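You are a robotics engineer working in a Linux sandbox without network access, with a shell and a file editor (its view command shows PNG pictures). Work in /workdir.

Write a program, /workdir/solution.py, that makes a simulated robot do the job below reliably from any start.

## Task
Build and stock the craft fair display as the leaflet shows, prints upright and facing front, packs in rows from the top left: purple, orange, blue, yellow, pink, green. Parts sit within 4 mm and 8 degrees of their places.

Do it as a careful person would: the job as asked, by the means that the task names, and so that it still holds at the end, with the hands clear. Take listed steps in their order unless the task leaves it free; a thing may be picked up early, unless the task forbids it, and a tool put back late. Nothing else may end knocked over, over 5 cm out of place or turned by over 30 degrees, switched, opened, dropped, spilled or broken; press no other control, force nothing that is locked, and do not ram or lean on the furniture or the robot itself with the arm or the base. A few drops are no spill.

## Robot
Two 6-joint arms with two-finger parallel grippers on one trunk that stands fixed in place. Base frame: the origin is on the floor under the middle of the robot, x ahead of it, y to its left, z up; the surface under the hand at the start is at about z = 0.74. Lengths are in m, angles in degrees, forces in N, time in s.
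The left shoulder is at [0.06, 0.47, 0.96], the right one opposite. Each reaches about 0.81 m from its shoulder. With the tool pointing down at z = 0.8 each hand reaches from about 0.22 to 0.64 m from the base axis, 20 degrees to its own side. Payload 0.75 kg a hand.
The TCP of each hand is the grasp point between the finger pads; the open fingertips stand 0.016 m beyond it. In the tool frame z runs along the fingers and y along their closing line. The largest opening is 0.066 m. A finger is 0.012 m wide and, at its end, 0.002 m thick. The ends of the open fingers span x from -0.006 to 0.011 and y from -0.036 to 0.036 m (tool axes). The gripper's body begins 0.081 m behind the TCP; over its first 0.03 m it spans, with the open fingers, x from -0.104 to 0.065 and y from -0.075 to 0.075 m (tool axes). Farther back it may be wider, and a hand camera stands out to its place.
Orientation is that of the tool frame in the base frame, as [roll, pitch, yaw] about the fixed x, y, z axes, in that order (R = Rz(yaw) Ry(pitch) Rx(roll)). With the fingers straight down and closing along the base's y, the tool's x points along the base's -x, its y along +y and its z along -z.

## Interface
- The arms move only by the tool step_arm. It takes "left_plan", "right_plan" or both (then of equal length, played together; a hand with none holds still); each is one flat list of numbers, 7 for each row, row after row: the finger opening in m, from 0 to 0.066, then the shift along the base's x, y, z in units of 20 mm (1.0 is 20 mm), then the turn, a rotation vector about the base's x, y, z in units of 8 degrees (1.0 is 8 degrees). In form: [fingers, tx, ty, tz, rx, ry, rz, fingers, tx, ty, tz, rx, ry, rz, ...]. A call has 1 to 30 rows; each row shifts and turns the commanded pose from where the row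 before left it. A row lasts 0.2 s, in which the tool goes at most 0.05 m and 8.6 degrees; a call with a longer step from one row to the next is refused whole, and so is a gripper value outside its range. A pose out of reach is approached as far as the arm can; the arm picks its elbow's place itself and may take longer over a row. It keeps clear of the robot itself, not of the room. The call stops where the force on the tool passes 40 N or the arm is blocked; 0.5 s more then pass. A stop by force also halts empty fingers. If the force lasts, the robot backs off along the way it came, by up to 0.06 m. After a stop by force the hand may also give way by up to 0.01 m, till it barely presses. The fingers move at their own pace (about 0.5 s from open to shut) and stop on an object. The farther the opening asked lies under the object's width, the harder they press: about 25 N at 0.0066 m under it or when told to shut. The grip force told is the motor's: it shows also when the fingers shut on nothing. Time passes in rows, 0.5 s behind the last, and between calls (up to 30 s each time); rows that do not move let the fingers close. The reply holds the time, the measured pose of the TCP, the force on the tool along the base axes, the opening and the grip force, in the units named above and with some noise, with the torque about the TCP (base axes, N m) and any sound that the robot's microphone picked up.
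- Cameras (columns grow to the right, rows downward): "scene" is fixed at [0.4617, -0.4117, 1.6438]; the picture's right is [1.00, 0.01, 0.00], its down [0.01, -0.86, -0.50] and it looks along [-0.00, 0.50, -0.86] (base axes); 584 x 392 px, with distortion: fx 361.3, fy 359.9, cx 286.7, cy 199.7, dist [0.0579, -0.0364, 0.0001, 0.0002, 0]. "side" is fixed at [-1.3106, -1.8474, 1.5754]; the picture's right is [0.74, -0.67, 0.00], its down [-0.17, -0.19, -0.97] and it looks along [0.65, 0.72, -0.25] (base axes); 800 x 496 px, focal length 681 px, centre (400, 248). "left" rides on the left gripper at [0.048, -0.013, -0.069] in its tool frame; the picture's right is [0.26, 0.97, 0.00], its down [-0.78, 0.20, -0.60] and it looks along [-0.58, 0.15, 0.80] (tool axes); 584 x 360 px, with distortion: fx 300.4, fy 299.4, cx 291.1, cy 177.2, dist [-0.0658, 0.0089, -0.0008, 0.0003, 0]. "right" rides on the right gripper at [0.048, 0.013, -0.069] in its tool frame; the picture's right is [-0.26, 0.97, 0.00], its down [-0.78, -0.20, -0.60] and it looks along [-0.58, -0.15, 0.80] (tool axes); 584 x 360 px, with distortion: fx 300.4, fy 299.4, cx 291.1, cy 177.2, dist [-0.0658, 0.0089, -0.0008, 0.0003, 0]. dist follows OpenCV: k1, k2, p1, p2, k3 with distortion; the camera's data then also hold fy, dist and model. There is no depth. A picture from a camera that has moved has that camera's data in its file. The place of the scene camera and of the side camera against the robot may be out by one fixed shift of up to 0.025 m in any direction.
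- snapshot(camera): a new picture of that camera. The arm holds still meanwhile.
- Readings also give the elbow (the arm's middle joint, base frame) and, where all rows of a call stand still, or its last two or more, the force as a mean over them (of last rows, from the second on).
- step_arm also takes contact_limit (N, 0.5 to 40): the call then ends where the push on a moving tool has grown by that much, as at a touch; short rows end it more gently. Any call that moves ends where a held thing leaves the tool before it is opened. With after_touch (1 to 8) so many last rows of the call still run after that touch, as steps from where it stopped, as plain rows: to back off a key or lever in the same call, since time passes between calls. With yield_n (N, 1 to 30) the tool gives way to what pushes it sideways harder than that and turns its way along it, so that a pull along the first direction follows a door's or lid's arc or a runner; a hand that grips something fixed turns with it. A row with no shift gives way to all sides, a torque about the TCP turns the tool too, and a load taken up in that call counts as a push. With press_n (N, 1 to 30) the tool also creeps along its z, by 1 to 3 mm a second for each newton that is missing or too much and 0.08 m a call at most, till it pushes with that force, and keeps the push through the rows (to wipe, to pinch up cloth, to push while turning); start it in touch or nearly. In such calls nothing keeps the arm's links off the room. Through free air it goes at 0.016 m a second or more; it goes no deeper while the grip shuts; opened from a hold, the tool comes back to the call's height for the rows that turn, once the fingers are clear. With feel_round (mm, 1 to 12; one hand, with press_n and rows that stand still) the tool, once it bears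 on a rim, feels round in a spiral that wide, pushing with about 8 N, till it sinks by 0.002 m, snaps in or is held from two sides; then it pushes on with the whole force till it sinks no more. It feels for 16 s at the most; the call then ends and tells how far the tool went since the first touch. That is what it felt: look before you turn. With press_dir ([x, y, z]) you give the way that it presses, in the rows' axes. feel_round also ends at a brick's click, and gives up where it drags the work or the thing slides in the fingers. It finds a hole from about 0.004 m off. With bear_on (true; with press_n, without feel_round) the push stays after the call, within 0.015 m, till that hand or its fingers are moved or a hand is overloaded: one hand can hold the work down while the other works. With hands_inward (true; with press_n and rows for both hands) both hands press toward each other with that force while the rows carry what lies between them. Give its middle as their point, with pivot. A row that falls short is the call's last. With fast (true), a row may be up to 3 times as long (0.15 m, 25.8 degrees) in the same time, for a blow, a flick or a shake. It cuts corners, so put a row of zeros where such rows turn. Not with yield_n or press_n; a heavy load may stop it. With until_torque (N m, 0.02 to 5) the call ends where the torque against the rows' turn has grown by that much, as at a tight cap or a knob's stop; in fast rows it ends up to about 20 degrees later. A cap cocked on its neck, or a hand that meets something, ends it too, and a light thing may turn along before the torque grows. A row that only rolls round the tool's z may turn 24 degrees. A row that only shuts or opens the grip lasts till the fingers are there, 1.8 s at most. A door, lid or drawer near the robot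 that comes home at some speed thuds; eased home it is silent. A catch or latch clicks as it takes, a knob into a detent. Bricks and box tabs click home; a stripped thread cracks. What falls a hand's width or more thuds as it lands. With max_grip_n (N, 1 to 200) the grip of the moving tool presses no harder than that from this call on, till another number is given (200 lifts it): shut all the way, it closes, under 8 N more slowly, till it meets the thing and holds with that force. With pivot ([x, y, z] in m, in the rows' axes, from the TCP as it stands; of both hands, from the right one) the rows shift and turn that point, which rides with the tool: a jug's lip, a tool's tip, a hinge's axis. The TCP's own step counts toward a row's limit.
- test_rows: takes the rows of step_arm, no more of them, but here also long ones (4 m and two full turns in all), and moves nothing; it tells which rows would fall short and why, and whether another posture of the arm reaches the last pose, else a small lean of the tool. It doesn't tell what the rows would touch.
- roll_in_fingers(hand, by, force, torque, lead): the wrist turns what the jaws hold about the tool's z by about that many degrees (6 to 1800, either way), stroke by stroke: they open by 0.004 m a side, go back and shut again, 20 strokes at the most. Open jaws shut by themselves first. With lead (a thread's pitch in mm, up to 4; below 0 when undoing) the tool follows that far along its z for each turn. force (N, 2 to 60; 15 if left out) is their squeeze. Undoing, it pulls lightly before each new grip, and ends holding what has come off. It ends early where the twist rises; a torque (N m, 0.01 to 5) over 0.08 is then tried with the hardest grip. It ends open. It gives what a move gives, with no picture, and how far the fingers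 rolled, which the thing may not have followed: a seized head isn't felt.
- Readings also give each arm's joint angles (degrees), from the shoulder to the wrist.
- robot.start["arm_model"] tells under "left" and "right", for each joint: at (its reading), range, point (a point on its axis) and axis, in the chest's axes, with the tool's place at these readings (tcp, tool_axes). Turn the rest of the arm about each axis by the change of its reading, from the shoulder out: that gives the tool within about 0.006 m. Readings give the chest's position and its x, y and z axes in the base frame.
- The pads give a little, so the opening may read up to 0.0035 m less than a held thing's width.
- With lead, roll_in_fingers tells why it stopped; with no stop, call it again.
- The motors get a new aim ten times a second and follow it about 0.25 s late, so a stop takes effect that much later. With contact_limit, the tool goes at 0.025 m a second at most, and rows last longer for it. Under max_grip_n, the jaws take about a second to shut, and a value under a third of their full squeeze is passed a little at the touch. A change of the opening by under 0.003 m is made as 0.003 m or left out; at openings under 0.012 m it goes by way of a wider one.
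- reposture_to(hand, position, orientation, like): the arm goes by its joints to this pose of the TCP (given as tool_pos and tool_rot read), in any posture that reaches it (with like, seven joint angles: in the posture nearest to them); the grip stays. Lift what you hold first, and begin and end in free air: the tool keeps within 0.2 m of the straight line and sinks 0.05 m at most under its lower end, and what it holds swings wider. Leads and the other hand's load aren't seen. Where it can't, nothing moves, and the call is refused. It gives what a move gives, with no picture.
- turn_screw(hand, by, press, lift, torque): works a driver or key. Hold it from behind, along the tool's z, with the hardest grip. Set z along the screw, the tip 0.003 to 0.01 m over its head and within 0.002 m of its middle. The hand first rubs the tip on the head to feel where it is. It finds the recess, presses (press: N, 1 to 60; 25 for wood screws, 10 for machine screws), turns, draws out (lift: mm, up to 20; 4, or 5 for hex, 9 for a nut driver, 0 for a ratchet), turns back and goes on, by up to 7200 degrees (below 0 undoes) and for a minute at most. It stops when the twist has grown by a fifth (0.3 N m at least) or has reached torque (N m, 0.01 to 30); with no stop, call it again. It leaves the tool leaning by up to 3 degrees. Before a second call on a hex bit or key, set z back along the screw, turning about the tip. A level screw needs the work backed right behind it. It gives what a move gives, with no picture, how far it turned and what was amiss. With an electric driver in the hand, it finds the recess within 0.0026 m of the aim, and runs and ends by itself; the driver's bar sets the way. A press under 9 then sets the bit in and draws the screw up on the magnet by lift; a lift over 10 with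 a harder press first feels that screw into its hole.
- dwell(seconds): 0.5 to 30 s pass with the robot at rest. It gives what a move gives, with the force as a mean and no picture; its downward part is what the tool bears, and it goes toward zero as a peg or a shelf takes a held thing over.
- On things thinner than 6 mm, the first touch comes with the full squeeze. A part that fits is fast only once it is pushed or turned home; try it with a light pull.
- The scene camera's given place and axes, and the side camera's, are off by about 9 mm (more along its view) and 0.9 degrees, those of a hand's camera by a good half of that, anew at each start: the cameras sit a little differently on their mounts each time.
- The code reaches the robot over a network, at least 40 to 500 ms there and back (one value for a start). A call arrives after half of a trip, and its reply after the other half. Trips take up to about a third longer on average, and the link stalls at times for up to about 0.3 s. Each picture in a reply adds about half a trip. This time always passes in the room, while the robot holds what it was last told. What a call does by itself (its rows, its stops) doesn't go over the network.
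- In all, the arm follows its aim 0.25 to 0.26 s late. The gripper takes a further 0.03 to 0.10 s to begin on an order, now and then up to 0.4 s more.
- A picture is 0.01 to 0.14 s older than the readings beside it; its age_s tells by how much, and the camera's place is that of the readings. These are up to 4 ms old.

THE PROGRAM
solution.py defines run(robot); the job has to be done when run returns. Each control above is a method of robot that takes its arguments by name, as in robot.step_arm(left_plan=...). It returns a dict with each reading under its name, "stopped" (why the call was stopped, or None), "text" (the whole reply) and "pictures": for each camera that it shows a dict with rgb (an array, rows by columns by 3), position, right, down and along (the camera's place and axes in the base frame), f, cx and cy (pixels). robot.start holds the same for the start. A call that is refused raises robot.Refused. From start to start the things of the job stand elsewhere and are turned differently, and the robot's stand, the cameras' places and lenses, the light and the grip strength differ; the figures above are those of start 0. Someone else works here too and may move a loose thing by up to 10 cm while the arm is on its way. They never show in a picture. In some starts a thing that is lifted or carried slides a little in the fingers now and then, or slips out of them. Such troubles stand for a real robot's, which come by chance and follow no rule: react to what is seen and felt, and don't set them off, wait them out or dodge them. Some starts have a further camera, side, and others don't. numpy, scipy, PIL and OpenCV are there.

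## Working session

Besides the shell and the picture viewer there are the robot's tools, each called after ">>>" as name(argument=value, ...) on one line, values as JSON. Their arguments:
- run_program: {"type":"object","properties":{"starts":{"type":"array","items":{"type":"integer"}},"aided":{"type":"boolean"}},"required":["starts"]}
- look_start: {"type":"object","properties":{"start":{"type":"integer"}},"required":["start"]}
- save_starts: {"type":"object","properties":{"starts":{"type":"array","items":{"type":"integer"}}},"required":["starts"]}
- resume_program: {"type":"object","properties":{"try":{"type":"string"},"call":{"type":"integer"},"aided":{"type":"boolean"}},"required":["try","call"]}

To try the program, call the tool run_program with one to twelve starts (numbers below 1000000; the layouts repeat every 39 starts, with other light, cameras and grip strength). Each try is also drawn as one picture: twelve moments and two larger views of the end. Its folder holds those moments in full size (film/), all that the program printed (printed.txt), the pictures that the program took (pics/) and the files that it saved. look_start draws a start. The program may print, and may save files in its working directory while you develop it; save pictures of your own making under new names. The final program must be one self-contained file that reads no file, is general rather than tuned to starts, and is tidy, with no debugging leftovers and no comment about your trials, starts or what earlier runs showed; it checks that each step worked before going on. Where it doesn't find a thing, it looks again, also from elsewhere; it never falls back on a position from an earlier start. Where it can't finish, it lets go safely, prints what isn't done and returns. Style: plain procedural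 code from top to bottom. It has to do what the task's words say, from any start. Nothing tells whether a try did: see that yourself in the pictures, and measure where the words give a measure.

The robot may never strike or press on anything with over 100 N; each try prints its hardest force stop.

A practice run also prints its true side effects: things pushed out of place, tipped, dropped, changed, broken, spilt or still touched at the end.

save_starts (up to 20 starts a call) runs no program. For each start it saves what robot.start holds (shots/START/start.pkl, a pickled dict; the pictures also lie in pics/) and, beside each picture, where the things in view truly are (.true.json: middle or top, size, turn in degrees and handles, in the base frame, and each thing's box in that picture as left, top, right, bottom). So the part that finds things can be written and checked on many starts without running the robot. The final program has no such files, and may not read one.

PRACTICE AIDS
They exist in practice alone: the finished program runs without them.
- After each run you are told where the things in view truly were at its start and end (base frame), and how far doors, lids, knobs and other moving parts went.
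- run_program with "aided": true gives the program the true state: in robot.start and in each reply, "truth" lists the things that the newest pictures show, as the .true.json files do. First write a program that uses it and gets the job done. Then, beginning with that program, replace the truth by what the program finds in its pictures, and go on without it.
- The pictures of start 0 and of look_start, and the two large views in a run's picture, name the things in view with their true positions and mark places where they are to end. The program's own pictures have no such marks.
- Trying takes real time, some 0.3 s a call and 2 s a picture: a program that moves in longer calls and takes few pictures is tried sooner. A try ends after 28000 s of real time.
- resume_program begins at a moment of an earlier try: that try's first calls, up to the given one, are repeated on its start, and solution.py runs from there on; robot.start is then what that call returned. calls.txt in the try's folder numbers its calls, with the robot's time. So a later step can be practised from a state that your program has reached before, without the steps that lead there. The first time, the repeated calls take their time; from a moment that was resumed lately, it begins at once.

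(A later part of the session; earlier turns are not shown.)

```bash
cd /workdir && cat src/60_look.py
```

```text
# ---------------------------------------------------------------- looking

DOUBT = {'stored': [0.6, 0.6, 0.3, 1.5, 1.5, 0.8], 'placed': [1, 1, 0.8, 2, 2, 1], 'loose': [3, 3, 1.5, 2, 2, 2.5],
         'held': [4, 0.8, 4, 1.5, 4, 1.5]}
UNTRIED_WAYS = np.array([0, -6, -6, -6.0])


class Setback(Exception):
    """A step did not come off; the job looks afresh and tries again."""


def on_table(world):
    return [p for p in world.parts if p.state in ('stored', 'loose', 'placed')]


def finger_items(chain, width):
    return [item(finger_shape(k), chain + [node(frame(Y * k * width / 2))], 'finger') for k in (-1, 1)]


def table_items(world, chain=()):
    return ([item(shape, [*chain, world.base] if name == 'base' else chain, name) for name, shape in world.fixtures.items()]
            + [item(p.kind.shape, [*chain, *p.chain], p.name) for p in on_table(world)])


def arm_items(world, looking=None):
    items = []
    for arm in world.arms:
        items += finger_items([arm.node], arm.width)
        items += [item(shape, [node(F)], 'arm') for shape, F in zip(link_shapes(), arm_frames(arm, arm.q))]
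        if arm is not looking:
            items.append(item(palm_shape(arm.side), [arm.node], 'arm'))
        if arm.part:
            items.append(item(arm.part.kind.shape, arm.part.chain, arm.part.name))
    return items


def frozen(view, items):
    """The view with its camera, and these items, held as they are now."""
    return Bag(rgb=view.rgb, lens=view.lens, chain=[node(chain_frame(view.chain))],
               arms=[item(it.shape, [node(chain_frame(it.chain))], 'arm') for it in items])


def known_names(world):
    return set(world.fixtures) | {p.name for p in world.parts if p.state in ('stored', 'placed')}


def doubt(n, sigma, level=False):
    """Give a node a fresh prior about where it is now; with level, sigma is along the board's axes."""
    axes = carry_over(frame(R=n.T[:3, :3])) if level else np.eye(6)
    n.T0, n.cov = n.T, axes @ np.diag(np.square(sigma)) @ axes.T


def doubt_part(part):
    """Give a part a fresh prior; a loose one that lies nearly level is likely to lie quite level."""
    doubt(part.node, DOUBT[part.state], level=part.state != 'held')
    T = part.node.T
    up = T[:3, np.abs(T[2, :3]).argmax()]
    tilt = np.cross(up * np.sign(up[2]), Z)
    if part.state == 'loose' and length(tilt) < 0.2:
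        part.node.T0 = T @ from_six(np.r_[0, 0, 0, np.degrees(tilt @ T[:3, :3])])


def share_found(m, names, faint=False):
    """The share of the named things' visible edge that the pictures bear out, and how much of it is visible."""
    rows = np.isin(m.name, list(names)) & (~m.faint | faint) if m else np.zeros(0, bool)
    return (m.found[rows].mean() if rows.any() else 0), rows.sum()


def evidence(m, part):
    """How much more of the part's edge is borne out than would be by chance."""
    return (m.found - np.where(m.faint, 0.35, 0.5) * part.kind.clarity)[m.name == part.name].sum() if m else -np.inf


def sees(m, part, least=0.6):
    share, amount = share_found(m, [part.name])
    whole_share, whole_amount = share_found(m, [part.name], True)
    least *= part.kind.clarity
    return (share > least and amount >= 12) or (whole_share > least and whole_amount >= 40 + 3 * amount)


def refutes(m, part):
    share, amount = share_found(m, [part.name])
    return share < (0.45 if part.state == 'loose' else 0.35) * part.kind.clarity and amount >= 25


def hand_view(world, arm):
    picture = world.robot.snapshot(camera=arm.name)['pictures'][arm.name]
    camera = read_camera(picture)
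    arm.stated_mounts.append(to_six(inv(arm.reading) @ camera))
    take_pose(arm, camera @ inv(from_six(np.median(arm.stated_mounts, 0))))
    arm.plan = [arm.q]
    return make_view(picture, [arm.node, arm.mount])


def seek(views, part, tools, known, reaches, plain=0.86):
    """Search for the part near where it is thought to be, and farther off for as long as it isn't plainly there.
    With a far reach, it may also have swivelled in the fingers, or have been pushed along its length."""
    free, best, first = [*tools, part.node], None, part.node.T
    searches = [(reach, None) for reach in reaches]
    if max(reaches) > 1 and part.state == 'held':
        searches += [(1, spin(1, a * k) @ first) for a in (20, 40, 60, 80) for k in (-1, 1)]
    if max(reaches) > 1 and part.state == 'loose' and part.sort == 'shelf':
        searches += [(1.5, frame(first[:3, 1] * d * k) @ first) for d in (20, 40, 60, 80, 100) for k in (-1, 1)]
    for reach, guess in searches:
        if guess is not None:
            part.node.T = part.node.T0 = guess
        m = fit(views, free, known | {part.name}, int(40 + 160 * reach), 3, tools, reach)
        if best is None or evidence(m, part) > evidence(best[0], part) + 3 * reach + 12 * (guess is not None):
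            best = m, [(n.T, n.T0) for n in free]
        for n, poses in zip(free, best[1]):
            n.T, n.T0 = poses
        enough = 1 if reach < 1 else 0.8 if part.state == 'loose' else 0.75 if reach < 2 and guess is None else 0.65
        if sees(best[0], part, min(plain, enough) / part.kind.clarity):
            break
    return best[0]


def tell_way(views, part, tools, known):
    """Try the ways round in which the part looks nearly the same, and keep the one that this look
    and the earlier ones bear out best."""
    last, free = part.chain[-1], [*tools, part.node]
    first, trials, worths = [(n.T, n.T0) for n in [last, *free]], [], []
    for way in [np.eye(4), *part.kind.lookalikes]:
        for n, poses in zip([last, *free], first):
            n.T, n.T0 = poses
        last.T, last.T0 = last.T @ way, last.T0 @ way
        worths.append(evidence(fit(views, free, known | {part.name}, 0), part))
        trials.append([(n.T, n.T0) for n in [last, *free]])
    part.ways = 0.7 * part.ways + np.maximum(np.array(worths) - max(worths), -40)
    best = part.ways.argmax()
    part.ways = np.roll(part.ways - part.ways.max(), -best)
    for n, poses in zip([last, *free], trials[best]):
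        n.T, n.T0 = poses


def look(world, arms, parts=(), tries=30, touching=()):
    """Take a picture with each arm, and fit these arms and the parts to it, the first part most thoroughly.
    Gives the measurement, or None if the pictures don't show what is known to be there."""
    views = [hand_view(world, arm) for arm in arms]
    for view, arm in zip(views, arms):
        view.items = table_items(world) + arm_items(world, arm)
    everything = [*parts, *(p for p in on_table(world) if all(p is not q for q in parts))]
    before = [p.node.T for p in everything]
    for p in everything:
        doubt_part(p)
    carriers = [arm for arm in world.arms if any(arm is a for a in arms) or any(arm.part is p for p in parts)]
    for arm in carriers:
        doubt_tool(arm)
        if any(arm is a for a in touching):
            arm.node.cov = arm.node.cov + np.diag(np.square(spread(0.8, 0.3)))
    tools, known = [arm.node for arm in carriers], known_names(world) - {p.name for p in parts}
    fit(views, tools, known, tries, 2)
    for p in parts[1:]:
        seek(views, p, tools, known, [0.8])
    for p in parts[:1]:
        m = seek(views, p, tools, known, [0.25, 1, 0.4, 2.5])
        if p.kind.lookalikes and sees(m, p, 0.55):
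            tell_way(views, p, tools, known)
    m = fit(views, tools + [p.node for p in everything], known | {p.name for p in everything}, 0)
    share, amount = share_found(m, known)
    sound = m is not None and (share > 0.55 or amount < 40)
    for k, (p, T) in enumerate(zip(everything, before)):
        if k >= len(parts) or not sound or not sees(m, p, 0.55):
            p.node.T = T
    for arm in carriers:
        if not sound:
            arm.node.T = arm.node.T0
        elif all(arm is not a for a in touching):
            learn_errors(arm)
    if sound:
        m.views = [frozen(view, arm_items(world, arm)) for view, arm in zip(views, arms)]
    return m if sound else None


def calibrate_cameras(world):
    """Find how each hand's camera sits, from the outline of its fingers against the bright room."""
    views = {arm.name: [] for arm in world.arms}
    for k, (bend, opening) in enumerate([(45, 66), (45, 36), (25, 66), (60, 50), (30, 30), (70, 66)]):
        for arm in world.arms:
            set_opening(arm, opening)
            follow(arm, [arm.q, np.r_[PARKED[:4], bend, 25 * (k // 2)]])
        play(world)
        sure = k > 0
        for arm in world.arms:
            view = hand_view(world, arm)
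            view.chain, view.items = [arm.mount], finger_items([], arm.width)
            views[arm.name].append(view)
            if k > 0:
                arm.mount.T = arm.mount.T0
                m = fit(views[arm.name], [arm.mount], tries=200, rounds=4)
                sure &= m is not None and m.found.mean() > 0.5 and np.sqrt(np.diag(m.cov)[:3]).max() < 0.7
        if sure:
            return


# ---------------------------------------------------------------- finding the board and the loose parts

MAT_HEIGHT = 748
CELL, FIELD, STRAY = 3.0, ((-260, 280), (-570, 570)), 200


def cells(x, y, step):
    return np.stack(np.meshgrid(np.arange(*x, step), np.arange(*y, step), 0.0, indexing='ij'), -1)[:, :, 0]


def survey_view(view):
    """Note for each second pixel which known item it shows and how far off that is,
    and for each pixel whether known things account for an edge there."""
    h, w = view.rgb.shape[:2]
    pixels = np.stack(np.meshgrid(np.arange(0, w, 2), np.arange(0, h, 2)), -1)
    depth, which = cast(view, pixel_rays(view, pixels))
    view.depth = cv2.erode(np.minimum(depth, 1e4).astype(np.float32).reshape(pixels.shape[:2]), np.ones((3, 3)))
    view.shows = np.array([it.name for it in view.items] + [''])[which].reshape(pixels.shape[:2])
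    view.tones = np.array([it.shape.tone for it in view.items] + [MIXED])[which].reshape(pixels.shape[:2])
    view.white = np.median(view.rgb[::2, ::2][view.shows == 'table'], 0) if (view.shows == 'table').sum() > 200 else np.full(3, 180.0)
    plain = [it.name for it in view.items if it.name.split()[0] in ('table', 'mat', 'base', 'side', 'shelf')]
    busy = np.kron(~np.isin(view.shows, plain + ['']), np.ones((2, 2), np.uint8))
    edged = [k for k, it in enumerate(view.items) if len(it.shape.p)]
    if edged:
        busy[tuple(np.round(edge_samples(view, edged, 1.5).pixel).astype(int).T[::-1])] = 1
    view.accounted = cv2.dilate(busy, np.ones((4, 4)))
    return view


def accounted(view, pixels):
    return cv2.remap(view.accounted, pixels.astype(np.float32), None, cv2.INTER_NEAREST) > 0


def laid_out(view, points):
    """The colours at a grid of points, which of them are in plain view, and their pixels."""
    local = put(inv(chain_frame(view.chain)), points)
    pixels = project(view, local).astype(np.float32)
    depth = cv2.remap(view.depth, pixels / 2, None, cv2.INTER_NEAREST)
    return colours_at(view, pixels), in_picture(view, pixels) & (local[..., 2] > 20) & (local[..., 2] < depth + 6), pixels


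def peaks(score, count, apart):
    """The rows and columns of the highest peaks of a map."""
    tops = np.argwhere(score >= cv2.dilate(score, np.ones((apart, apart))))
    return tops[np.argsort(-score[tuple(tops.T)])[:count]]


def scene_view(world, picture):
    """A picture of the scene camera, in the robot's frame."""
    for arm in world.arms:
        place_arm(arm, arm.shoulder)
    return frozen(make_view(picture, [node(read_camera(picture))]), arm_items(world))


def find_board(world, views):
    """Find the mat and the base in the scene camera's pictures, and tell the arms where they stand."""
    step, stated, total, count = 5, chain_frame(views[0].chain), 0, 1e-6
    area, patch = cells((50, 900), (-650, 850), step) + MAT_HEIGHT * Z, cells((-250, 250), (-500, 500), step)
    for view in views:
        view.items = view.arms
        survey_view(view)
        colours, plain, _ = laid_out(view, area)
        bright = colours.mean(2) / np.percentile(colours.mean(2)[plain], 75)
        total, count = total + (np.clip(bright, 0.3, 0.8) - 0.55) * plain, count + plain
    yaws, matches = np.arange(-12, 13, 3), []
    for yaw in yaws:
        local = patch @ turn(Z, yaw)
        off_mat, off_base = box_distance(world.fixtures['mat'], local - Z), box_distance(world.fixtures['base'], local + Z)
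        pattern = np.where(off_mat > 0, 1.0 * (off_mat < 30), -0.5) + 1.5 * (off_base == 0)
        matches.append(cv2.matchTemplate((total / count).astype(np.float32), pattern.astype(np.float32), cv2.TM_CCORR))
    best = 0.5, None
    for i, j in peaks(np.max(matches, 0), 4, 9):
        yaw = yaws[np.array(matches)[:, i, j].argmax()]
        board = node(frame(area[i, j] - patch[0, 0], turn(Z, yaw)), [20, 20, 20, 0.8, 0.8, 2])
        for view in views:
            view.items = view.arms + table_items(world, [board])
        share = share_found(fit(views, [board], known_names(world), 300, 4), ['mat', 'base'])[0]
        if share > best[0]:
            best = share, board.T
        if share > 0.75:
            break
    if best[1] is None:
        return False
    R = turn(Z, to_six(best[1])[5])
    board = frame((stated[:3, 3] - R @ put(inv(best[1]), stated[:3, 3])) * [1, 1, 0] + MAT_HEIGHT * Z, R)
    for arm in world.arms:
        place_arm(arm, inv(board) @ arm.shoulder)
    return True


def furnish(world, views):
    for view in views:
        view.items = table_items(world) + view.arms


def survey(world, views):
    furnish(world, views)
    for view in views:
        survey_view(view)


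def ground_under(world, points):
    """The height of the table, the mat or the base under the points."""
    over = [box_distance(world.fixtures[name], points * [1, 1, 0] + z * Z) == 0 for name, z in (('base', 1), ('mat', -1))]
    return np.select(over, [14, 0], -8)


def hue_and_strength(view, colours):
    """Hue in degrees and strength of colours, as they would be in white light."""
    hsv = cv2.cvtColor((colours / view.white * view.white.mean()).reshape(-1, 1, 3).astype(np.float32), cv2.COLOR_RGB2HSV)
    hsv = hsv.reshape(colours.shape)
    return hsv[..., 0], hsv[..., 1] * np.clip((hsv[..., 2] - 50) / 40, 0, 1)


def likeness(view, colours, hue):
    found, strength = hue_and_strength(view, colours)
    return np.exp(-(((found - hue + 180) % 360 - 180) / 22) ** 2) * np.clip(strength / 0.3, 0, 1) ** 2


def colour_votes(views, part):
    """How much of each of the packs' colours the part shows."""
    votes = np.full(len(PACK_HUES), 0.1)
    for view in views:
        colours = view.rgb[::2, ::2][view.shows == part.name]
        if len(colours):
            votes += [likeness(view, colours, hue).sum() for hue in PACK_HUES.values()]
    return votes / votes.sum()


def outline_guesses(world, views, kind, rest, count):
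    """Poses at which the pictures show an outline like that of the part's top, when it lies turned by rest."""
    low = put(rest, np.vstack(kind.shape.solids))[:, 2].min()
    rest = raised(rest, -low)
    rest[:2, 3] -= put(rest, kind.shape.centre)[:2]
    points, along = put(rest, kind.shape.p), kind.shape.along @ rest[:3, :3].T
    top = (points[:, 2] > points[:, 2].max() - 0.5) & (np.abs(along[:, 2]) < 0.1)
    area = cells(*FIELD, CELL)
    area[..., 2] = ground_under(world, area)
    total, weight = 0, 1.0
    for view in views:
        colours, plain, pixels = laid_out(view, area + points[:, 2].max() * Z)
        gx, gy = (cv2.Sobel(np.log(colours + 40), cv2.CV_32F, *d) / 4 for d in ((0, 1), (1, 0)))
        slope = ((gx + 1j * gy) ** 2).mean(2)
        plain = cv2.erode((plain & ~accounted(view, pixels)).astype(np.uint8), np.ones((3, 3)))
        total, weight = total + plain * slope / (np.abs(slope) + 0.1 ** 2), weight + plain
    field = cv2.GaussianBlur(np.dstack([(total / weight).real, (total / weight).imag]).astype(np.float32), (0, 0), 0.8)
    half, yaws, matches = int(kind.shape.radius / CELL) + 2, np.arange(0, 360, 2.0), []
    field = cv2.copyMakeBorder(field, *[half] * 4, cv2.BORDER_CONSTANT)
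    for R in turn(Z, yaws):
        across = -((along[top] @ R.T) @ [1, 1j, 0]) ** 2
        pattern = np.zeros((2 * half + 1, 2 * half + 1, 2), np.float32)
        np.add.at(pattern, tuple(np.round((points[top] @ R.T)[:, :2] / CELL + half).astype(int).T), np.c_[across.real, across.imag])
        matches.append(cv2.matchTemplate(field, pattern, cv2.TM_CCORR))
    best, way = np.max(matches, 0), np.argmax(matches, 0)
    return [frame(area[i, j], turn(Z, yaws[way[i, j]])) @ rest for i, j in peaks(best, count, 7)]


def spray_guesses(world, views, kind, rest, count):
    """Poses at which the pictures show purple where the spray's collar and cap would be."""
    rest = raised(rest, -put(rest, corners((-17, 17), (-17, 17), (0, 58)))[:, 2].min())
    rest[:2, 3] -= put(rest, 84 * Z)[:2]
    area = cells(*FIELD, CELL)
    area[..., 2] = ground_under(world, area)
    total, weight = 0, 2.0
    for view, height in itertools.product(views, (70, 76, 92)):
        colours, plain, pixels = laid_out(view, area + put(rest, height * Z))
        bare = cv2.remap(np.isin(view.shows, [*world.fixtures, '']).astype(np.uint8), pixels / 2, None, cv2.INTER_NEAREST)
        total, weight = total + likeness(view, colours, PACK_HUES['purple']) * plain * bare, weight + plain * bare
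    score = cv2.GaussianBlur((total / weight).astype(np.float32), (0, 0), 2.5)
    return [frame(area[i, j], R) @ rest for i, j in peaks(score, count, 9) if score[i, j] > 0.08
            for R in turn(Z, np.arange(0, 360, 22.5))]


def tone_match(view, tone):
    """For each second pixel, how far its colour is of that tone."""
    colours = view.rgb[::2, ::2]
    hue, strength = hue_and_strength(view, colours)
    wooden = np.clip(strength / 0.1 - 1, 0, 1) * np.clip(3 - np.abs(hue - 37) / 6, 0, 1)
    bright = np.clip((colours.mean(2) / view.white.mean() - 0.35) / 0.15, 0, 1)
    return wooden if tone == WOODEN else (1 - wooden) * (1 - bright if tone == DARK else bright)


def signs_of(views, tone, points):
    """How far the views agree that something unknown of that tone fills each point, and that an edge runs through it."""
    body, rim, count = 0, 0, 1.0
    for view in views:
        match, news = tone_match(view, tone), (view.tones != (tone or LIGHT)) & (view.tones != MIXED)
        slope = sum(cv2.Sobel(np.log(view.rgb + 40), cv2.CV_32F, *d) ** 2 for d in ((0, 1), (1, 0))).mean(2)
        edges = cv2.GaussianBlur(slope / (slope + 0.4 ** 2) * (view.accounted == 0), (0, 0), 2)[::2, ::2]
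        maps = np.dstack([match * np.where(news, 1, 0.05) - 2 * (1 - match), edges]).astype(np.float32)
        _, plain, pixels = laid_out(view, points)
        values = cv2.remap(maps, pixels / 2, None, cv2.INTER_LINEAR) * plain[..., None]
        body, rim, count = body + values[..., 0], rim + values[..., 1], count + plain
    return np.where(count > 1, body / count, -0.5), rim / count


def leaning_guesses(world, views, part, count):
    """Poses of any tilt, near where the part was last, in which it fills what the views show of its tone,
    with its edges on theirs."""
    rng, step, shape = np.random.default_rng(world.effort), 4, part.kind.shape
    last = put(pose_of(part), shape.centre)
    space = cells(around(last[0], STRAY + shape.radius), around(last[1], STRAY + shape.radius), step)
    space = space[:, :, None] + np.arange(-10, 190, step)[:, None] * Z
    body, rim = (v.reshape(space.shape[:3]) for v in signs_of(views, shape.tone, space.reshape(len(space), -1, 3)))
    inside = rng.permutation(part.kind.cloud.bundles.reshape(-1, 3))[:120] - shape.centre
    outline = rng.permutation(shape.p[np.isin(shape.rule, (0, 3))])[:120] - shape.centre

    def worth(poses):
        total = -(length((poses[:, :3, 3] - last)[:, :2]) / (3 * STRAY)) ** 2
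        for values, points in ((body, inside), (2 * rim, outline)):
            index = np.moveaxis(put(poses, points) - space[0, 0, 0], -1, 0) / step
            total = total + map_coordinates(values, index, order=int(len(poses) < 500), cval=-0.5).mean(1)
        return total

    likely = np.argsort(-gaussian_filter(np.maximum(body, 0) + 2 * rim, 2).ravel())[:30000:6]
    poses = frame(space.reshape(-1, 3)[likely], Rotation.random(len(likely), rng).as_matrix())
    for stride in np.geomspace(25, 2, 8):
        best = worth(poses)
        for _ in range(25):
            tried = poses @ from_six(rng.normal(size=(len(poses), 6)) * stride * rng.random((len(poses), 6)) ** 2)
            found = worth(tried)
            poses[found > best], best = tried[found > best], np.maximum(found, best)
        poses = poses[np.argsort(-best)[:int(0.65 * len(poses))]]
    chosen = []
    for pose in poses:
        if len(chosen) < count and all(length(put(pose, outline) - put(T, outline)).max() > 16 for T in chosen):
            chosen.append(pose)
    return [pose @ frame(-shape.centre) for pose in chosen]


def try_pose(world, views, part, pose, state='loose'):
    """Fit the part to the views from a guess. Gives the evidence for it, whether that suffices, and the pose."""
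    last, half = pose_of(part), part.kind.shape.half
    set_down(part, pose, state)
    doubt(part.node, np.r_[4, 4, 4, np.clip(230 / np.sqrt(half @ half - half ** 2), 2, 12)] if state == 'loose' else DOUBT[state])
    furnish(world, views)
    m, pose = fit(views, [part.node], {part.name}, 40), part.node.T
    set_down(part, last, 'missing')
    for v in np.unique(m.view) if m and state == 'loose' and part.sort != 'spray' else ():
        m.name[np.flatnonzero(m.view == v)[accounted(views[v], m.pixel[None, m.view == v])[0]]] = ''
    return evidence(m, part), sees(m, part, 0.65) and evidence(m, part) > 12, pose, state


def stands_free(world, part, pose, state):
    """Whether the part could be at this pose without going through anything else, but for a corner in a slot."""
    others = [p for p in on_table(world) if p is not part]
    points, middle = put(raised(pose, 2), part.kind.cloud.bundles), put(pose, part.kind.shape.centre)
    solids = fixed(world)[:len(world.fixtures)] + bulks(others) if state == 'loose' else []
    return (all((distance_to(shape, put(inv(T), points)) < -2.5).mean() <= 0.1 * part.seen for shape, T in solids)
            and all(distance_to(shape, middle) > 0 for shape in world.room)
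            and all(length(put(pose_of(p), p.kind.shape.centre) - middle) > 12 for p in others if p.kind is part.kind))


def take_best(world, views, part, guesses):
    """Set the missing part down at the guess that the views bear out best, if they bear any out."""
    found = [try_pose(world, views, part, pose, state) for pose, state in guesses
             if stands_free(world, part, raised(pose, 13 * (state == 'loose')), state)]
    for _, enough, pose, state in sorted(found, key=lambda f: -f[0]):
        if enough and stands_free(world, part, pose, state):
            set_down(part, pose, state)
            part.ways = UNTRIED_WAYS
            return survey(world, views)


def find_in_slots(world, views, jobs, part):
    """Search the views for a missing part where it belongs."""
    places = [part.home] * bool(part.home) + [job for job in jobs if job.sort == part.sort and not job.part]
    take_best(world, views, part, [(place.goal, place.state) for place in places])


def find_anywhere(world, views, part):
    """Search the views for a missing part on the whole table; one that was seen before may also lean on something."""
    search, count = (spray_guesses, 2) if part.sort == 'spray' else (outline_guesses, 4)
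    for rests in [sum(part.kind.rests, [])] if part.seen else part.kind.rests:
        if part.state == 'missing':
            poses = [pose for rest in rests for pose in search(world, views, part.kind, rest, count)]
            poses += leaning_guesses(world, views, part, 16) if part.seen else []
            take_best(world, views, part, [(pose, 'loose') for pose in poses])
```

```bash
cd /workdir && cat src/80_skill.py
```

```text
# ---------------------------------------------------------------- handling

def move(world, touching=()):
    """Play the queued rows. A stop or a lost part is a setback."""
    stopped = play(world, touching)
    for arm in world.arms:
        if arm.part and arm.width < 0.5 * arm.held_width:
            part, arm.grip_width = let_go(arm, 'missing'), None
            raise Setback(f'the {part.name} has slipped out')
    if stopped:
        raise Setback(f'stopped: {stopped}')


def line_up(world, arm, T, miss, tries=4):
    """Correct the tool toward T till miss() is about 1 or less. Tells whether nothing was in the way."""
    for k in range(tries):
        if miss() < 1 + 0.25 * k:
            break
        was = arm.node.T
        glide(arm, T, 6)
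        move(world)
        if k and gap(was, arm.node.T)[0] < 0.15 * (gap(T, arm.node.T)[0] - 3):
            forget_push(arm)
            return False
    return True


def take_hold(arm, part, grip):
    """Note that the part rides on the arm now; the pads have centred it and set it square to them."""
    nominal = inv(grip.T[0] @ frame(PAD))
    slip = to_six(inv(arm.node.T @ frame(PAD)) @ pose_of(part) @ inv(nominal)) * [1, 0, 1, 0, 1, 0]
    part.node, part.state = node(from_six(slip)), 'held'
    part.chain = [arm.node, node(frame(PAD)), part.node, node(nominal)]
    arm.part, arm.held_width = part, arm.width


def let_go(arm, state):
    part, arm.part = arm.part, None
    set_down(part, pose_of(part), state)
    return part


def stand_off(arm, T, width, obstacles, least=BACK):
    """How far behind the grip T the hand is clear, and whether its fingers can open wide there."""
    backs = np.arange(BACK, 115, 12.0)
    q = joints_for(arm, np.array([drawn_back(T, back) for back in backs]))
    narrow, wide = (room_for(arm, q, obstacles, 18, opening) for opening in (opening_for(width), WIDE_OPEN))
    usable = np.cumprod(np.r_[True, (np.isfinite(posture_cost(q)) & (narrow > 2.5))[1:]])
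    k = np.argmax(usable * (100 + narrow + 4 * (wide > 14) - 0.06 * np.abs(backs - least)))
    return backs[k], WIDE_OPEN if wide[k] > 14 else opening_for(width)


def go_empty(world, arm, goal, opening, then=()):
    """Queue a move of an empty hand; its fingers open further only at the end."""
    arm.opening = min(arm.opening, opening)
    travel(world, arm, goal, then)
    arm.opening = opening
    for row in arm.rows[-2:]:
        row[0] = opening / 1000
    pause(arm, 1)


def close_on(world, arm, part, grip):
    """Put the open fingers round the part and shut them. Tells whether they have stopped on it."""
    T, width = pose_of(part) @ grip.lean @ grip.T[0], grip.width[0]
    tips, spare = corners((-5, 10), (0,), (-5, 16)), opening_for(width) - width
    arm.grip_width = width
    set_opening(arm, opening_for(width), 1)
    for aim, step, allowed, tries in [(drawn_back(T, 27), 12, [3, np.clip(spare / 4, 1.2, 2.5), 6], 3),
                                      (T, 8, [2, min(spare / 5, 1.2), 2], 2 + 2 * bool(grip.sink))]:
        def miss():
            return (np.abs((put(arm.node.T, tips) - put(aim, tips)) @ T[:3, :3]) / allowed).max()

        glide(arm, aim, step)
        move(world)
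        if not line_up(world, arm, aim, miss, tries):
            return False
    if grip.sink:
        glide(arm, drawn_back(T, -grip.sink), 3)
        move(world, [arm])
    set_opening(arm, 0, 2)
    move(world, [arm])
    return -4 < arm.width - width < 3 and arm.width > 0.8


def back_off(world, arm):
    """Open the fingers and draw them straight back till they are clear."""
    width, other, arm.grip_width = arm.grip_width, other_arm(world, arm), None
    set_opening(arm, opening_for(width), 2)
    move(world, [arm])
    back = stand_off(arm, arm.node.T, width, standing(world) + swept_by(other, [other.q]))[0]
    glide(arm, drawn_back(arm.node.T, back), 12)
    move(world)


def pick_up(world, plan):
    arm, part, grip = plan.arm, plan.part, plan.grip
    T, lift = pose_of(part) @ grip.lean @ grip.T[0], lift_for(part)
    back, opening = stand_off(arm, T, grip.width[0], standing(world), BACK + 12)
    go_empty(world, arm, joints_for(arm, drawn_back(T, back)), opening, [joints_for(arm, T)])
    move(world)
    nearby = [p for p in on_table(world) if p.state == 'loose' and p is not part
              and distance_to(p.kind.bulk, put(inv(pose_of(p)) @ T, PAD)) < 180]
    was, m = pose_of(part), look(world, [arm], [part] + nearby)
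    if not sees(m, part):
        set_down(part, was, part.state)
        if not m or world.effort < 2 * (part.state != 'stored') + 2 * refutes(m, part):
            raise Setback(f'the {part.name} is not seen where it was')
    if world.effort < 2 and any(refutes(m, p) for p in nearby):
        raise Setback('something has been moved')
    cost = station_costs(arm, part.kind, grip, pose_of(part), lift, standing(world, part))[0][0]
    if gap(was, pose_of(part))[1] > 30 or cost > 3 * plan.cost + 20:
        raise Setback(f'the {part.name} needs another grip')
    if not close_on(world, arm, part, grip):
        raise Setback(f'the grip on the {part.name} has missed')
    take_hold(arm, part, grip)
    glide(arm, raised(arm.node.T, lift), 8)
    move(world)


def hand_over(world, plan):
    giver, taker, part, grip = plan.arm, other_arm(world, plan.arm), plan.part, plan.taken
    T, meeting = plan.meeting @ grip.T[0], joints_for(giver, plan.meeting @ inv(in_hand(giver)))
    back, opening = stand_off(taker, T, grip.width[0], standing(world) + swept_by(giver, [meeting]), BACK + 24)
    travel(world, giver, meeting, [meeting])
    go_empty(world, taker, joints_for(taker, drawn_back(T, back)), opening)
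    move(world)
    if not sees(look(world, [taker, giver], [part]), part):
        raise Setback(f'the {part.name} is not seen in the hand')
    if gap(plan.meeting, pose_of(part))[1] > 30 or hands_room(giver, held_grip(giver), grip)[0] < 2:
        raise Setback(f'the {part.name} has slid too far to be handed over')
    if not close_on(world, taker, part, grip):
        raise Setback(f'the other hand has missed the {part.name}')
    let_go(giver, 'held')
    take_hold(taker, part, grip)
    back_off(world, giver)


def aim_of(job):
    """The job's goal, shifted as far as what it rests on stands off its own place."""
    shifts = [np.zeros(3)] * (not job.rests_on)
    for under in job.rests_on:
        point, half = job.goal[:3, 3].copy(), under.part.kind.shape.half[1]
        point[1] = np.clip(point[1], *around(under.goal[1, 3], half))
        shifts.append(put(pose_of(under.part) @ inv(under.goal), point) - point)
    return frame(np.mean(shifts, 0) * [1, 1, 0]) @ job.goal


def way_round(part, goal):
    """Of the part's equal ways round, the pose that is nearest to the goal."""
    return min((pose_of(part) @ spin(2, t) for t in part.kind.turns), key=lambda T: gap(T, goal)[1])


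def in_place(part, job):
    points, T = np.vstack([part.kind.seat, part.kind.shape.centre]), way_round(part, job.goal)
    return length(put(T, points) - put(job.goal, points)).max() < 3.8 and gap(T, job.goal)[1] < 7


def watch_post(world, watcher, points, others):
    """A posture from which an empty hand's camera sees the points."""
    for near, far in [(130, 230), (230, 380)]:
        q = find_view(world, watcher, points, near, far, others)
        if q is not None:
            return q
    raise Setback('no place to look from')


def put_in(world, arm, job, way):
    """Lower the held part into its place while the other hand watches, let go, and look how it sits."""
    part, kind, watcher = arm.part, arm.part.kind, other_arm(world, arm)
    supports = [under.part for under in job.rests_on]
    gates = [0] if job.state == 'loose' else kind.gates

    def tool_for(height):
        return raised(aim_of(job), height) @ spin(2, way) @ inv(in_hand(arm))

    def observe(touching=()):
        was, m = pose_of(part), look(world, [watcher, arm], [part] + supports, touching=touching)
        if gap(was, pose_of(part))[1] > 30:
            raise Setback(f'the {part.name} is held another way round')
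        if not touching and any(refutes(m, p) for p in supports):
            raise Setback(f'what the {part.name} is to rest on is not in its place')
        return sees(m, part, 0.55)

    def miss():
        return put(pose_of(part) @ spin(2, -way), kind.seat) - put(aim_of(job), kind.seat)

    def lower(T, touching=()):
        glide(arm, T, 4)
        move(world, touching)

    def come_down():
        """Line the part up on its way down to the first gate. Tells whether nothing was in its way."""
        for height, step, allowed in ((HOVER, 10, 1.6), (11, 4, 2), (5, 4, 0.9)):
            glide(arm, tool_for(gates[0] + height), step)
            move(world)
            if not line_up(world, arm, tool_for(gates[0] + height - 1), lambda: np.abs(miss()[:, :2]).max() / allowed, 3):
                return False
        return True

    def pass_gate(gate):
        nudge = np.zeros(3)
        for radius in (0, 0, 1.5, 0, 2.5):
            T = frame(nudge) @ tool_for(max(gate - 7, -2.5))
            if radius:
                add_rows(arm, joints_for(arm, frame(radius * turn(Z, np.arange(1, 9) * 60.0) @ X) @ T))
            lower(T, [arm])
            if miss()[:, 2].mean() < max(gate - 4, 1.8):
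                return True
            nudge = np.clip(nudge - 0.8 * miss().mean(0) * [1, 1, 0], -3, 3)
        return False

    above = tool_for(gates[0] + HOVER)
    poses = [stand_by(arm, above, standing(world)), above, tool_for(0), drawn_back(tool_for(0), BACK)]
    stops = list(joints_for(arm, np.array(poses)))
    points = put(raised(job.goal, gates[0] + 4), np.vstack([kind.seat, kind.shape.centre]))
    post = watch_post(world, watcher, points, swept_by(arm, stops))
    travel(world, arm, stops[0], stops, post)
    go_empty(world, watcher, post, WIDE_OPEN)
    move(world)
    for attempt in range(4):
        if not observe():
            raise Setback(f'the {part.name} is not seen in the hand')
        if come_down() and all(pass_gate(gate) for gate in gates) and miss()[:, 2].mean() > 1.8:
            lower(tool_for(-2), [arm])
        if observe([arm]) and miss()[:, 2].max() < max(gates[-1] - 4, 2.2) and np.abs(miss()[:, :2]).max() < 4.5:
            break
        forget_push(arm)
        glide(arm, raised(arm.node.T, gates[0] + HOVER + 6 - miss()[:, 2].min()), 8)
        move(world)
    else:
        raise Setback(f'the {part.name} does not go in')
    if miss()[:, 2].min() > 2.5:
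        lower(tool_for(-1), [arm])
    let_go(arm, job.state)
    set_down(part, way_round(part, job.goal), job.state)
    back_off(world, arm)
    m = look(world, [watcher, arm], [part] + supports)
    if job.state != 'loose' and not (sees(m, part, 0.55) and in_place(part, job)):
        raise Setback(f'the {part.name} does not sit right')


def get_clear(world):
    """After a setback: take open fingers off what they are round, and lift what is held clear of the rest."""
    for arm in world.arms:
        arm.rows, arm.plan = [], [arm.q]
    for arm in world.arms:
        if arm.grip_width and not arm.part:
            back_off(world, arm)
    for arm in world.arms:
        if arm.part:
            lifts, room = np.arange(0, 70, 6.0), np.full(12, 10.0)
            close_in(room, arm.part.kind.cloud, frame(lifts[:, None] * Z) @ pose_of(arm.part), standing(world))
            if room.argmax():
                glide(arm, raised(arm.node.T, lifts[room.argmax()] + 6), 8)
                move(world)
```

```bash
cd /workdir && cat src/90_run.py
```

```text
# ---------------------------------------------------------------- the job

MOST_STEPS, MOST_SETBACKS = 80, 7


def make_part(world, kind, name, pose=None):
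    part = Bag(kind=world.kinds[kind], sort=kind, name=name, state='missing', node=node(np.eye(4)), job=None, colour=None,
               home=None, seen=False, ways=UNTRIED_WAYS)
    part.chain = [part.node]
    if pose is not None:
        set_down(part, pose, 'stored')
        part.home = Bag(goal=pose, state='stored', rests_on=[])
    return part


def set_down(part, pose, state):
    part.node, part.state = node(pose), state
    part.chain = [part.node]


def make_world(robot):
    world = Bag(robot=robot, fixtures=fixture_shapes(), kinds=part_kinds(), effort=0, base=node(np.eye(4)),
                room=room_shapes(), stand=block((-300, 190), (-600, 600), (600, 838), DARK),
                arms=[make_arm(robot.start, 'left', -1), make_arm(robot.start, 'right', 1)])
    world.parts = [make_part(world, 'side', f'side {k + 1}', frame(p)) for k, p in enumerate(RACKS)]
    world.parts += [make_part(world, 'pack', f'pack {k + 1}', frame(p)) for k, p in enumerate(PACK_HOLDERS)]
    world.parts += [make_part(world, 'shelf', f'shelf {k + 1}') for k in range(3)]
    world.parts += [make_part(world, 'sign', 'sign', frame(SIGN_HOLDER)), make_part(world, 'spray', 'spray'),
                    make_part(world, 'tag', 'tag', frame(TAG_HOLDER))]
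    return world


def make_jobs():
    """The leaflet's steps, in its order."""
    def job(name, sort, goal, rests_on=(), colour=None):
        return Bag(name=name, sort=sort, goal=goal, rests_on=list(rests_on), colour=colour, state='placed', part=None,
                   askew=False, setbacks=0)

    sides = [job(f'{name} side', 'side', frame((0, y, 3))) for name, y in zip(('left', 'right'), SIDE_SLOTS)]
    shelves = [job(f'{name} shelf', 'shelf', frame((x, 0, z - NOTCH_DEPTH)), sides)
               for name, (x, z) in zip(('bottom', 'middle', 'top'), STEPS)]
    packs = []
    for k, colour in enumerate(PACK_HUES):
        shelf = shelves[2 - k // 2]
        slot = shelf.goal @ frame((0, 40 - 80 * (k % 2), SHELF_HEIGHT - PACK_DEPTH))
        packs.append(job(f'{colour} pack', 'pack', slot, [shelf], colour))
    return [*sides, *shelves, job('sign', 'sign', frame(SIGN_SLOT), sides), *packs,
            job('tester spray', 'spray', frame(POCKET, turn(Z, -90))), job('price tag', 'tag', frame(TAG_SLOT))]


def plan_held(world, arm, job, ends):
    """How the held part gets to its goal: straight from this hand, with its way round, or by a handover."""
    part, grip = arm.part, held_grip(arm)
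    costs = [station_costs(arm, part.kind, grip, job.goal @ spin(2, t), part.kind.depth + HOVER, standing(world))[0][0]
             for t in part.kind.turns]
    limit = min(min(costs), 90)
    plan = Bag(taken=None, way=part.kind.turns[np.argmin(costs)]) if min(costs) < 90 else None
    for twice in (False, True):
        if limit > ends[arm.name].cost.min() + 3 * HANDOVER_COST * (1 + twice) or plan is None:
            found = plan_from(world, part, arm, grip, np.zeros(1), arm.q[None], ends, limit, twice)
            if found:
                plan, limit = found, found.cost
    if plan is None:
        raise Setback(f'no way to bring the {part.name} to its place')
    return plan


def holder(world):
    return next((arm for arm in world.arms if arm.part), None)


def ends_of(world, part, job):
    return ends_for(world, part, job.goal, part.kind.depth + HOVER, standing(world, part))


def bring(world, job, ends):
    """Bring the held part to the job's goal, from hand to hand if need be."""
    for _ in range(4):
        plan = plan_held(world, holder(world), job, ends)
        if not plan.taken:
            return put_in(world, holder(world), job, plan.way)
        hand_over(world, plan)
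    raise Setback('no grip reaches the place')


def put_back(world, jobs):
    """Put the held part into its holder, or upright on a free spot of the mat, or at worst down as it is held."""
    part = holder(world).part
    place = part.home or resting_place(world, jobs, part)
    try:
        bring(world, place, ends_of(world, part, place))
    except Setback:
        arm = holder(world)
        if not arm:
            raise
        get_clear(world)
        spots = free_spots(world, jobs, part, (tool_at(arm, PARKED) @ in_hand(arm))[:3, :3])
        pose = min(spots, key=lambda T: station_costs(arm, part.kind, held_grip(arm), T, HOVER, standing(world))[0][0])
        put_in(world, arm, Bag(goal=pose, state='loose', rests_on=[]), 0)


def surroundings_at(world, jobs, part):
    """What will stand on the table when the part's turn comes at the latest."""
    earlier = jobs[:max(k for k, job in enumerate(jobs) if job.sort == part.sort)]
    staying = [p for p in on_table(world) if p is not part and all(p.sort != job.sort for job in earlier)]
    return fixed(world) + bulks(staying) + [(world.kinds[job.sort].bulk, job.goal) for job in earlier]


def ease(world, part, pose, obstacles):
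    """The price of the easiest grip on the part."""
    return min(100, *((cost + grip_costs(part.kind, grips)).min() for _, grips, cost, _ in ways_to_take(world, part, pose, obstacles)))


def off_the_mat(part):
    """Whether the part leans or lies on something."""
    T = pose_of(part)
    return np.abs(T[2, :3]).max() < 0.99 or put(T, part.kind.cloud.bundles)[..., 2].min() > 5


def in_the_way(world, jobs, part):
    """Whether the part lies where the display is to stand, or would be shut in by it."""
    pose, room = pose_of(part), np.full(1, 20.0)
    close_in(room, part.kind.cloud, pose[None], [(world.kinds[job.sort].bulk, job.goal) for job in jobs if not job.part])
    return room[0] < 20 or ease(world, part, pose, surroundings_at(world, jobs, part)) > ease(world, part, pose, standing(world, part)) + 12


def free_spots(world, jobs, part, R):
    """Poses on the mat at which the part, turned by R, is clear of the rest and of the display, the best first."""
    rng, count = np.random.default_rng(world.effort), 400
    points = part.kind.cloud.bundles.reshape(-1, 3) @ R.T
    middles = rng.uniform([-165, -410, 0], [20, 410, 0], (count, 3))
    poses = frame(middles - [*(R @ part.kind.shape.centre)[:2], points[:, 2].min()], R)
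    room = np.minimum(480 - np.abs(middles[:, 1]) - np.ptp(points[:, 1]) / 2, 75)
    close_in(room, part.kind.cloud, poses, standing(world, part)[2:] + [(world.kinds[job.sort].bulk, job.goal) for job in jobs])
    order = np.argsort(np.abs(middles[:, 1] - pose_of(part)[1, 3]) / 30 + 30 * (np.abs(middles[:, 1]) < 180) - room)
    return [poses[k] for k in order[:20] if room[k] > 15 or k == order[0]]


def resting_place(world, jobs, part):
    """A place on the mat where the part can stand till it is needed."""
    spots, later = free_spots(world, jobs, part, turn(Z, -90 * (part.sort == 'spray'))), surroundings_at(world, jobs, part)
    return Bag(goal=next((T for T in spots[:10] if ease(world, part, T, later) < 8), spots[0]), state='loose', rests_on=[])


def carry(world, plan, place, ends):
    pick_up(world, plan)
    if plan.taken:
        hand_over(world, plan)
    bring(world, place, ends)


def clear_the_way(world, jobs, job):
    """Move a loose part to a free spot if the job would shut it in. Tells whether one was moved."""
    for part in on_table(world):
        if part.state == 'loose' and not part.home and part.sort != job.sort and in_the_way(world, jobs, part):
            place = resting_place(world, jobs, part)
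            ends = ends_of(world, part, place)
            plan = plan_pick(world, [part], ends, 60)
            if plan:
                carry(world, plan, place, ends)
                return True
    return False


def do_job(world, jobs, job):
    def suits(part):
        return part.sort == job.sort and part.colour == job.colour and not part.job

    if holder(world) and (not suits(holder(world).part) or job.setbacks % 4 == 3):
        put_back(world, jobs)
        return take_stock(world, jobs)
    if holder(world):
        part = holder(world).part
        bring(world, job, ends_of(world, part, job))
    elif job.setbacks < 3 and clear_the_way(world, jobs, job):
        return
    else:
        parts = [p for p in on_table(world) if suits(p)]
        if not parts or (job.setbacks < 3 and any(suits(p) for p in lost_parts(world))):
            raise Setback('the part is not found')
        strays = [p for p in parts if p.state != 'stored' and len(parts) > 1]
        urgent = [p for p in strays if p.home or off_the_mat(p)] or [p for p in strays if in_the_way(world, jobs, p)]
        ends = ends_of(world, (urgent or parts)[0], job)
        plan = plan_pick(world, urgent, ends) or plan_pick(world, parts, ends)
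        if plan is None:
            raise Setback('no way to take the part')
        part = plan.part
        carry(world, plan, job, ends)
    job.part, job.askew, part.job = part, False, job


def overview(world, views, times, reach=0, tries=30):
    """Add views from above till each spot of the mat, and as far as reach around it, is in so many of them."""
    spots = cells((-205 - reach / 5, 160 + reach * 0.7), (-450 - reach, 460 + reach), 28)
    spots[..., 2] = ground_under(world, spots) + 20
    for step in range(5):
        survey(world, views)
        short = (np.full(spots.shape[:2], times) - sum(laid_out(view, spots)[1] for view in views)).clip(0)
        short *= np.all([distance_to(shape, put(inv(T), spots)) > 12 for shape, T in standing(world)[3:]], 0)
        arms = []
        for arm in world.arms:
            points = np.repeat(spots.reshape(-1, 3), (short * (spots[..., 1] * arm.side < 0)).ravel(), 0)
            other, world.effort = other_arm(world, arm), world.effort + 1
            if len(points) > 5 * times or (tries > 100 and len(arm.fixes) < 3):
                points = points if len(points) else spots.reshape(-1, 3)
                q = find_view(world, arm, points[::1 + len(points) // 200], 330, 450, swept_by(other, other.plan[-1:]), (50, 90), 3)
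                if q is not None:
                    go_empty(world, arm, q, WIDE_OPEN)
                    arms.append(arm)
        if not arms:
            break
        move(world)
        for arm in arms:
            m = look(world, [arm], tries=tries)
            views += m.views if m else []
    return views


def get_bearings(world):
    """Learn how the cameras sit and where the arms stand at the board. Gives views of the whole table."""
    scenes = [scene_view(world, world.robot.start['pictures']['scene'])]
    calibrate_cameras(world)
    for attempt in range(4):
        scenes.append(scene_view(world, world.robot.snapshot(camera='scene')['pictures']['scene']))
        if find_board(world, scenes):
            views = overview(world, [], 2, tries=400)
            if all(len(arm.fixes) >= 2 for arm in world.arms):
                return views
        for arm in world.arms:
            follow(arm, [arm.q, PARKED - [25, 15 + 8 * attempt, 0, 0, 0, 0]])
        move(world)
    raise Setback('the board is not found')


def follow_base(world, jobs, views):
    """If the base has been pushed, take the places and the parts in it along."""
    was = world.base.T
    furnish(world, views)
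    doubt(world.base, [4, 4, 0.01, 0.01, 0.01, 1.5])
    m = fit(views, [world.base], {'base'}, 100)
    shift, ends = world.base.T @ inv(was), np.outer([-170, 170], Y)
    if share_found(m, ['base'])[0] < 0.7 or length(put(shift, ends) - ends).max() < 1:
        world.base.T = was
        return
    for job in jobs:
        job.goal = shift @ job.goal
    for part in world.parts:
        if part.state == 'placed':
            set_down(part, shift @ pose_of(part), 'placed')


def review(world, jobs, views):
    """Check the parts on the table against the views, and which of the jobs are done."""
    for part in on_table(world):
        was, state = pose_of(part), part.state
        doubt_part(part)
        furnish(world, views)
        m = seek(views, part, [], set(), [0.25, 1, 3], 0.86 if state == 'loose' else 0.62)
        shift = length(put(pose_of(part), part.kind.cloud.bundles) - put(was, part.kind.cloud.bundles)).max()
        if not sees(m, part) or (state != 'loose' and shift < 3):
            set_down(part, was, 'missing' if refutes(m, part) else state)
        part.seen = True
    for job in reversed(jobs):
        fitting = [p for p in on_table(world) if p.sort == job.sort and p.colour == job.colour and in_place(p, job)]
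        laden = job.part and any(j.part and any(job is under for under in j.rests_on) for j in jobs)
        job.part, job.askew = fitting[0] if fitting else job.part if laden else None, not fitting
        if job.part:
            set_down(job.part, way_round(job.part, job.goal), 'placed')
    for part in world.parts:
        part.job = next((job for job in jobs if job.part is part), None)


def tell_colours(world, views):
    packs = [p for p in on_table(world) if p.sort == 'pack' and p.state != 'placed']
    taken = [p.colour for p in world.parts if p.sort == 'pack' and p.state in ('placed', 'held')]
    survey(world, views)
    votes = np.array([colour_votes(views, p) for p in packs]).reshape(-1, len(PACK_HUES))
    for i, j in zip(*linear_sum_assignment(votes - 9 * np.isin(list(PACK_HUES), taken), maximize=True)):
        packs[i].colour = list(PACK_HUES)[j]


def look_round(world, views, part):
    """Add near views, from all sides, of the spot where the part was last."""
    spot = frame(put(pose_of(part), part.kind.shape.centre) * [1, 1, 0])
    points, unknown = put(spot, grid((-80, 0, 80), (-80, 0, 80), (20, 70))), (block((-130, 130), (-130, 130), (0, 100), MIXED), spot)
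    for arm in world.arms:
        other = other_arm(world, arm)
        travel(world, other, PARKED)
        for slope, heading in [((25, 50), (-126, -45)), ((25, 50), (-30, 30)), ((25, 50), (45, 126)), ((60, 90), (-126, 126))]:
            q = find_view(world, arm, points, 230, 360, swept_by(other, [PARKED]) + [unknown], slope, 3, heading)
            if q is not None:
                go_empty(world, arm, q, WIDE_OPEN)
                move(world)
                m = look(world, [arm])
                views += m.views if m else []
        move(world)
    survey(world, views)


def lost_parts(world):
    return [p for p in world.parts if p.state == 'missing' and p.seen]


def find_parts(world, jobs, views, parts, visited):
    """Search for the missing parts. One that was seen before is looked for in the slots first,
    and then from near by, unless that spot is among the visited ones."""
    survey(world, views)
    for part in parts:
        if part.seen:
            find_in_slots(world, views, jobs, part)
        if part.seen and part.state == 'missing' and all(length(pose_of(part)[:2, 3] - spot) > 80 for spot in visited):
            visited.append(pose_of(part)[:2, 3])
            look_round(world, views, part)
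            find_in_slots(world, views, jobs, part)
        if part.state == 'missing':
            find_anywhere(world, views, part)


def take_stock(world, jobs, views=None):
    """Look over the whole table, and from further places for as long as a part is missing."""
    views, visited = views or overview(world, [], 1), []
    follow_base(world, jobs, views)
    find_parts(world, jobs, views, lost_parts(world), visited)
    for times in (2, 3, None):
        review(world, jobs, views)
        find_parts(world, jobs, views, [p for p in world.parts if p.state == 'missing'], visited)
        tell_colours(world, views)
        if times is None or all(p.state != 'missing' for p in world.parts):
            return review(world, jobs, views)
        overview(world, views, times, 100)


def build(world, jobs):
    take_stock(world, jobs, get_bearings(world))
    stale = False
    for _ in range(MOST_STEPS):
        job = next((job for job in jobs if not job.part), None)
        try:
            if stale or job is None:
                get_clear(world)
                if not holder(world):
                    take_stock(world, jobs)
                stale = False
                if all(job.part for job in jobs):
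                    return
            elif job.setbacks >= MOST_SETBACKS:
                return
            else:
                world.effort = job.setbacks
                do_job(world, jobs, job)
        except Setback as setback:
            print(f'{job.name if job else "last check"}: {setback}')
            stale, world.effort = True, world.effort + 1
            if job:
                job.setbacks += 1


def withdraw(world, jobs):
    """Put down what is still held, and take the hands clear of the table."""
    for world.effort in range(3):
        try:
            get_clear(world)
            if holder(world):
                put_back(world, jobs)
            for arm in world.arms:
                travel(world, arm, PARKED)
            return move(world)
        except Setback as setback:
            print(f'withdrawing: {setback}')


def run(robot):
    world, jobs = make_world(robot), make_jobs()
    try:
        build(world, jobs)
    except Setback as setback:
        print(setback)
    withdraw(world, jobs)
    undone = [job.name for job in jobs if not job.part or job.askew]
    print('Not done: ' + ', '.join(undone) if undone else 'The display is built and stocked.')
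```

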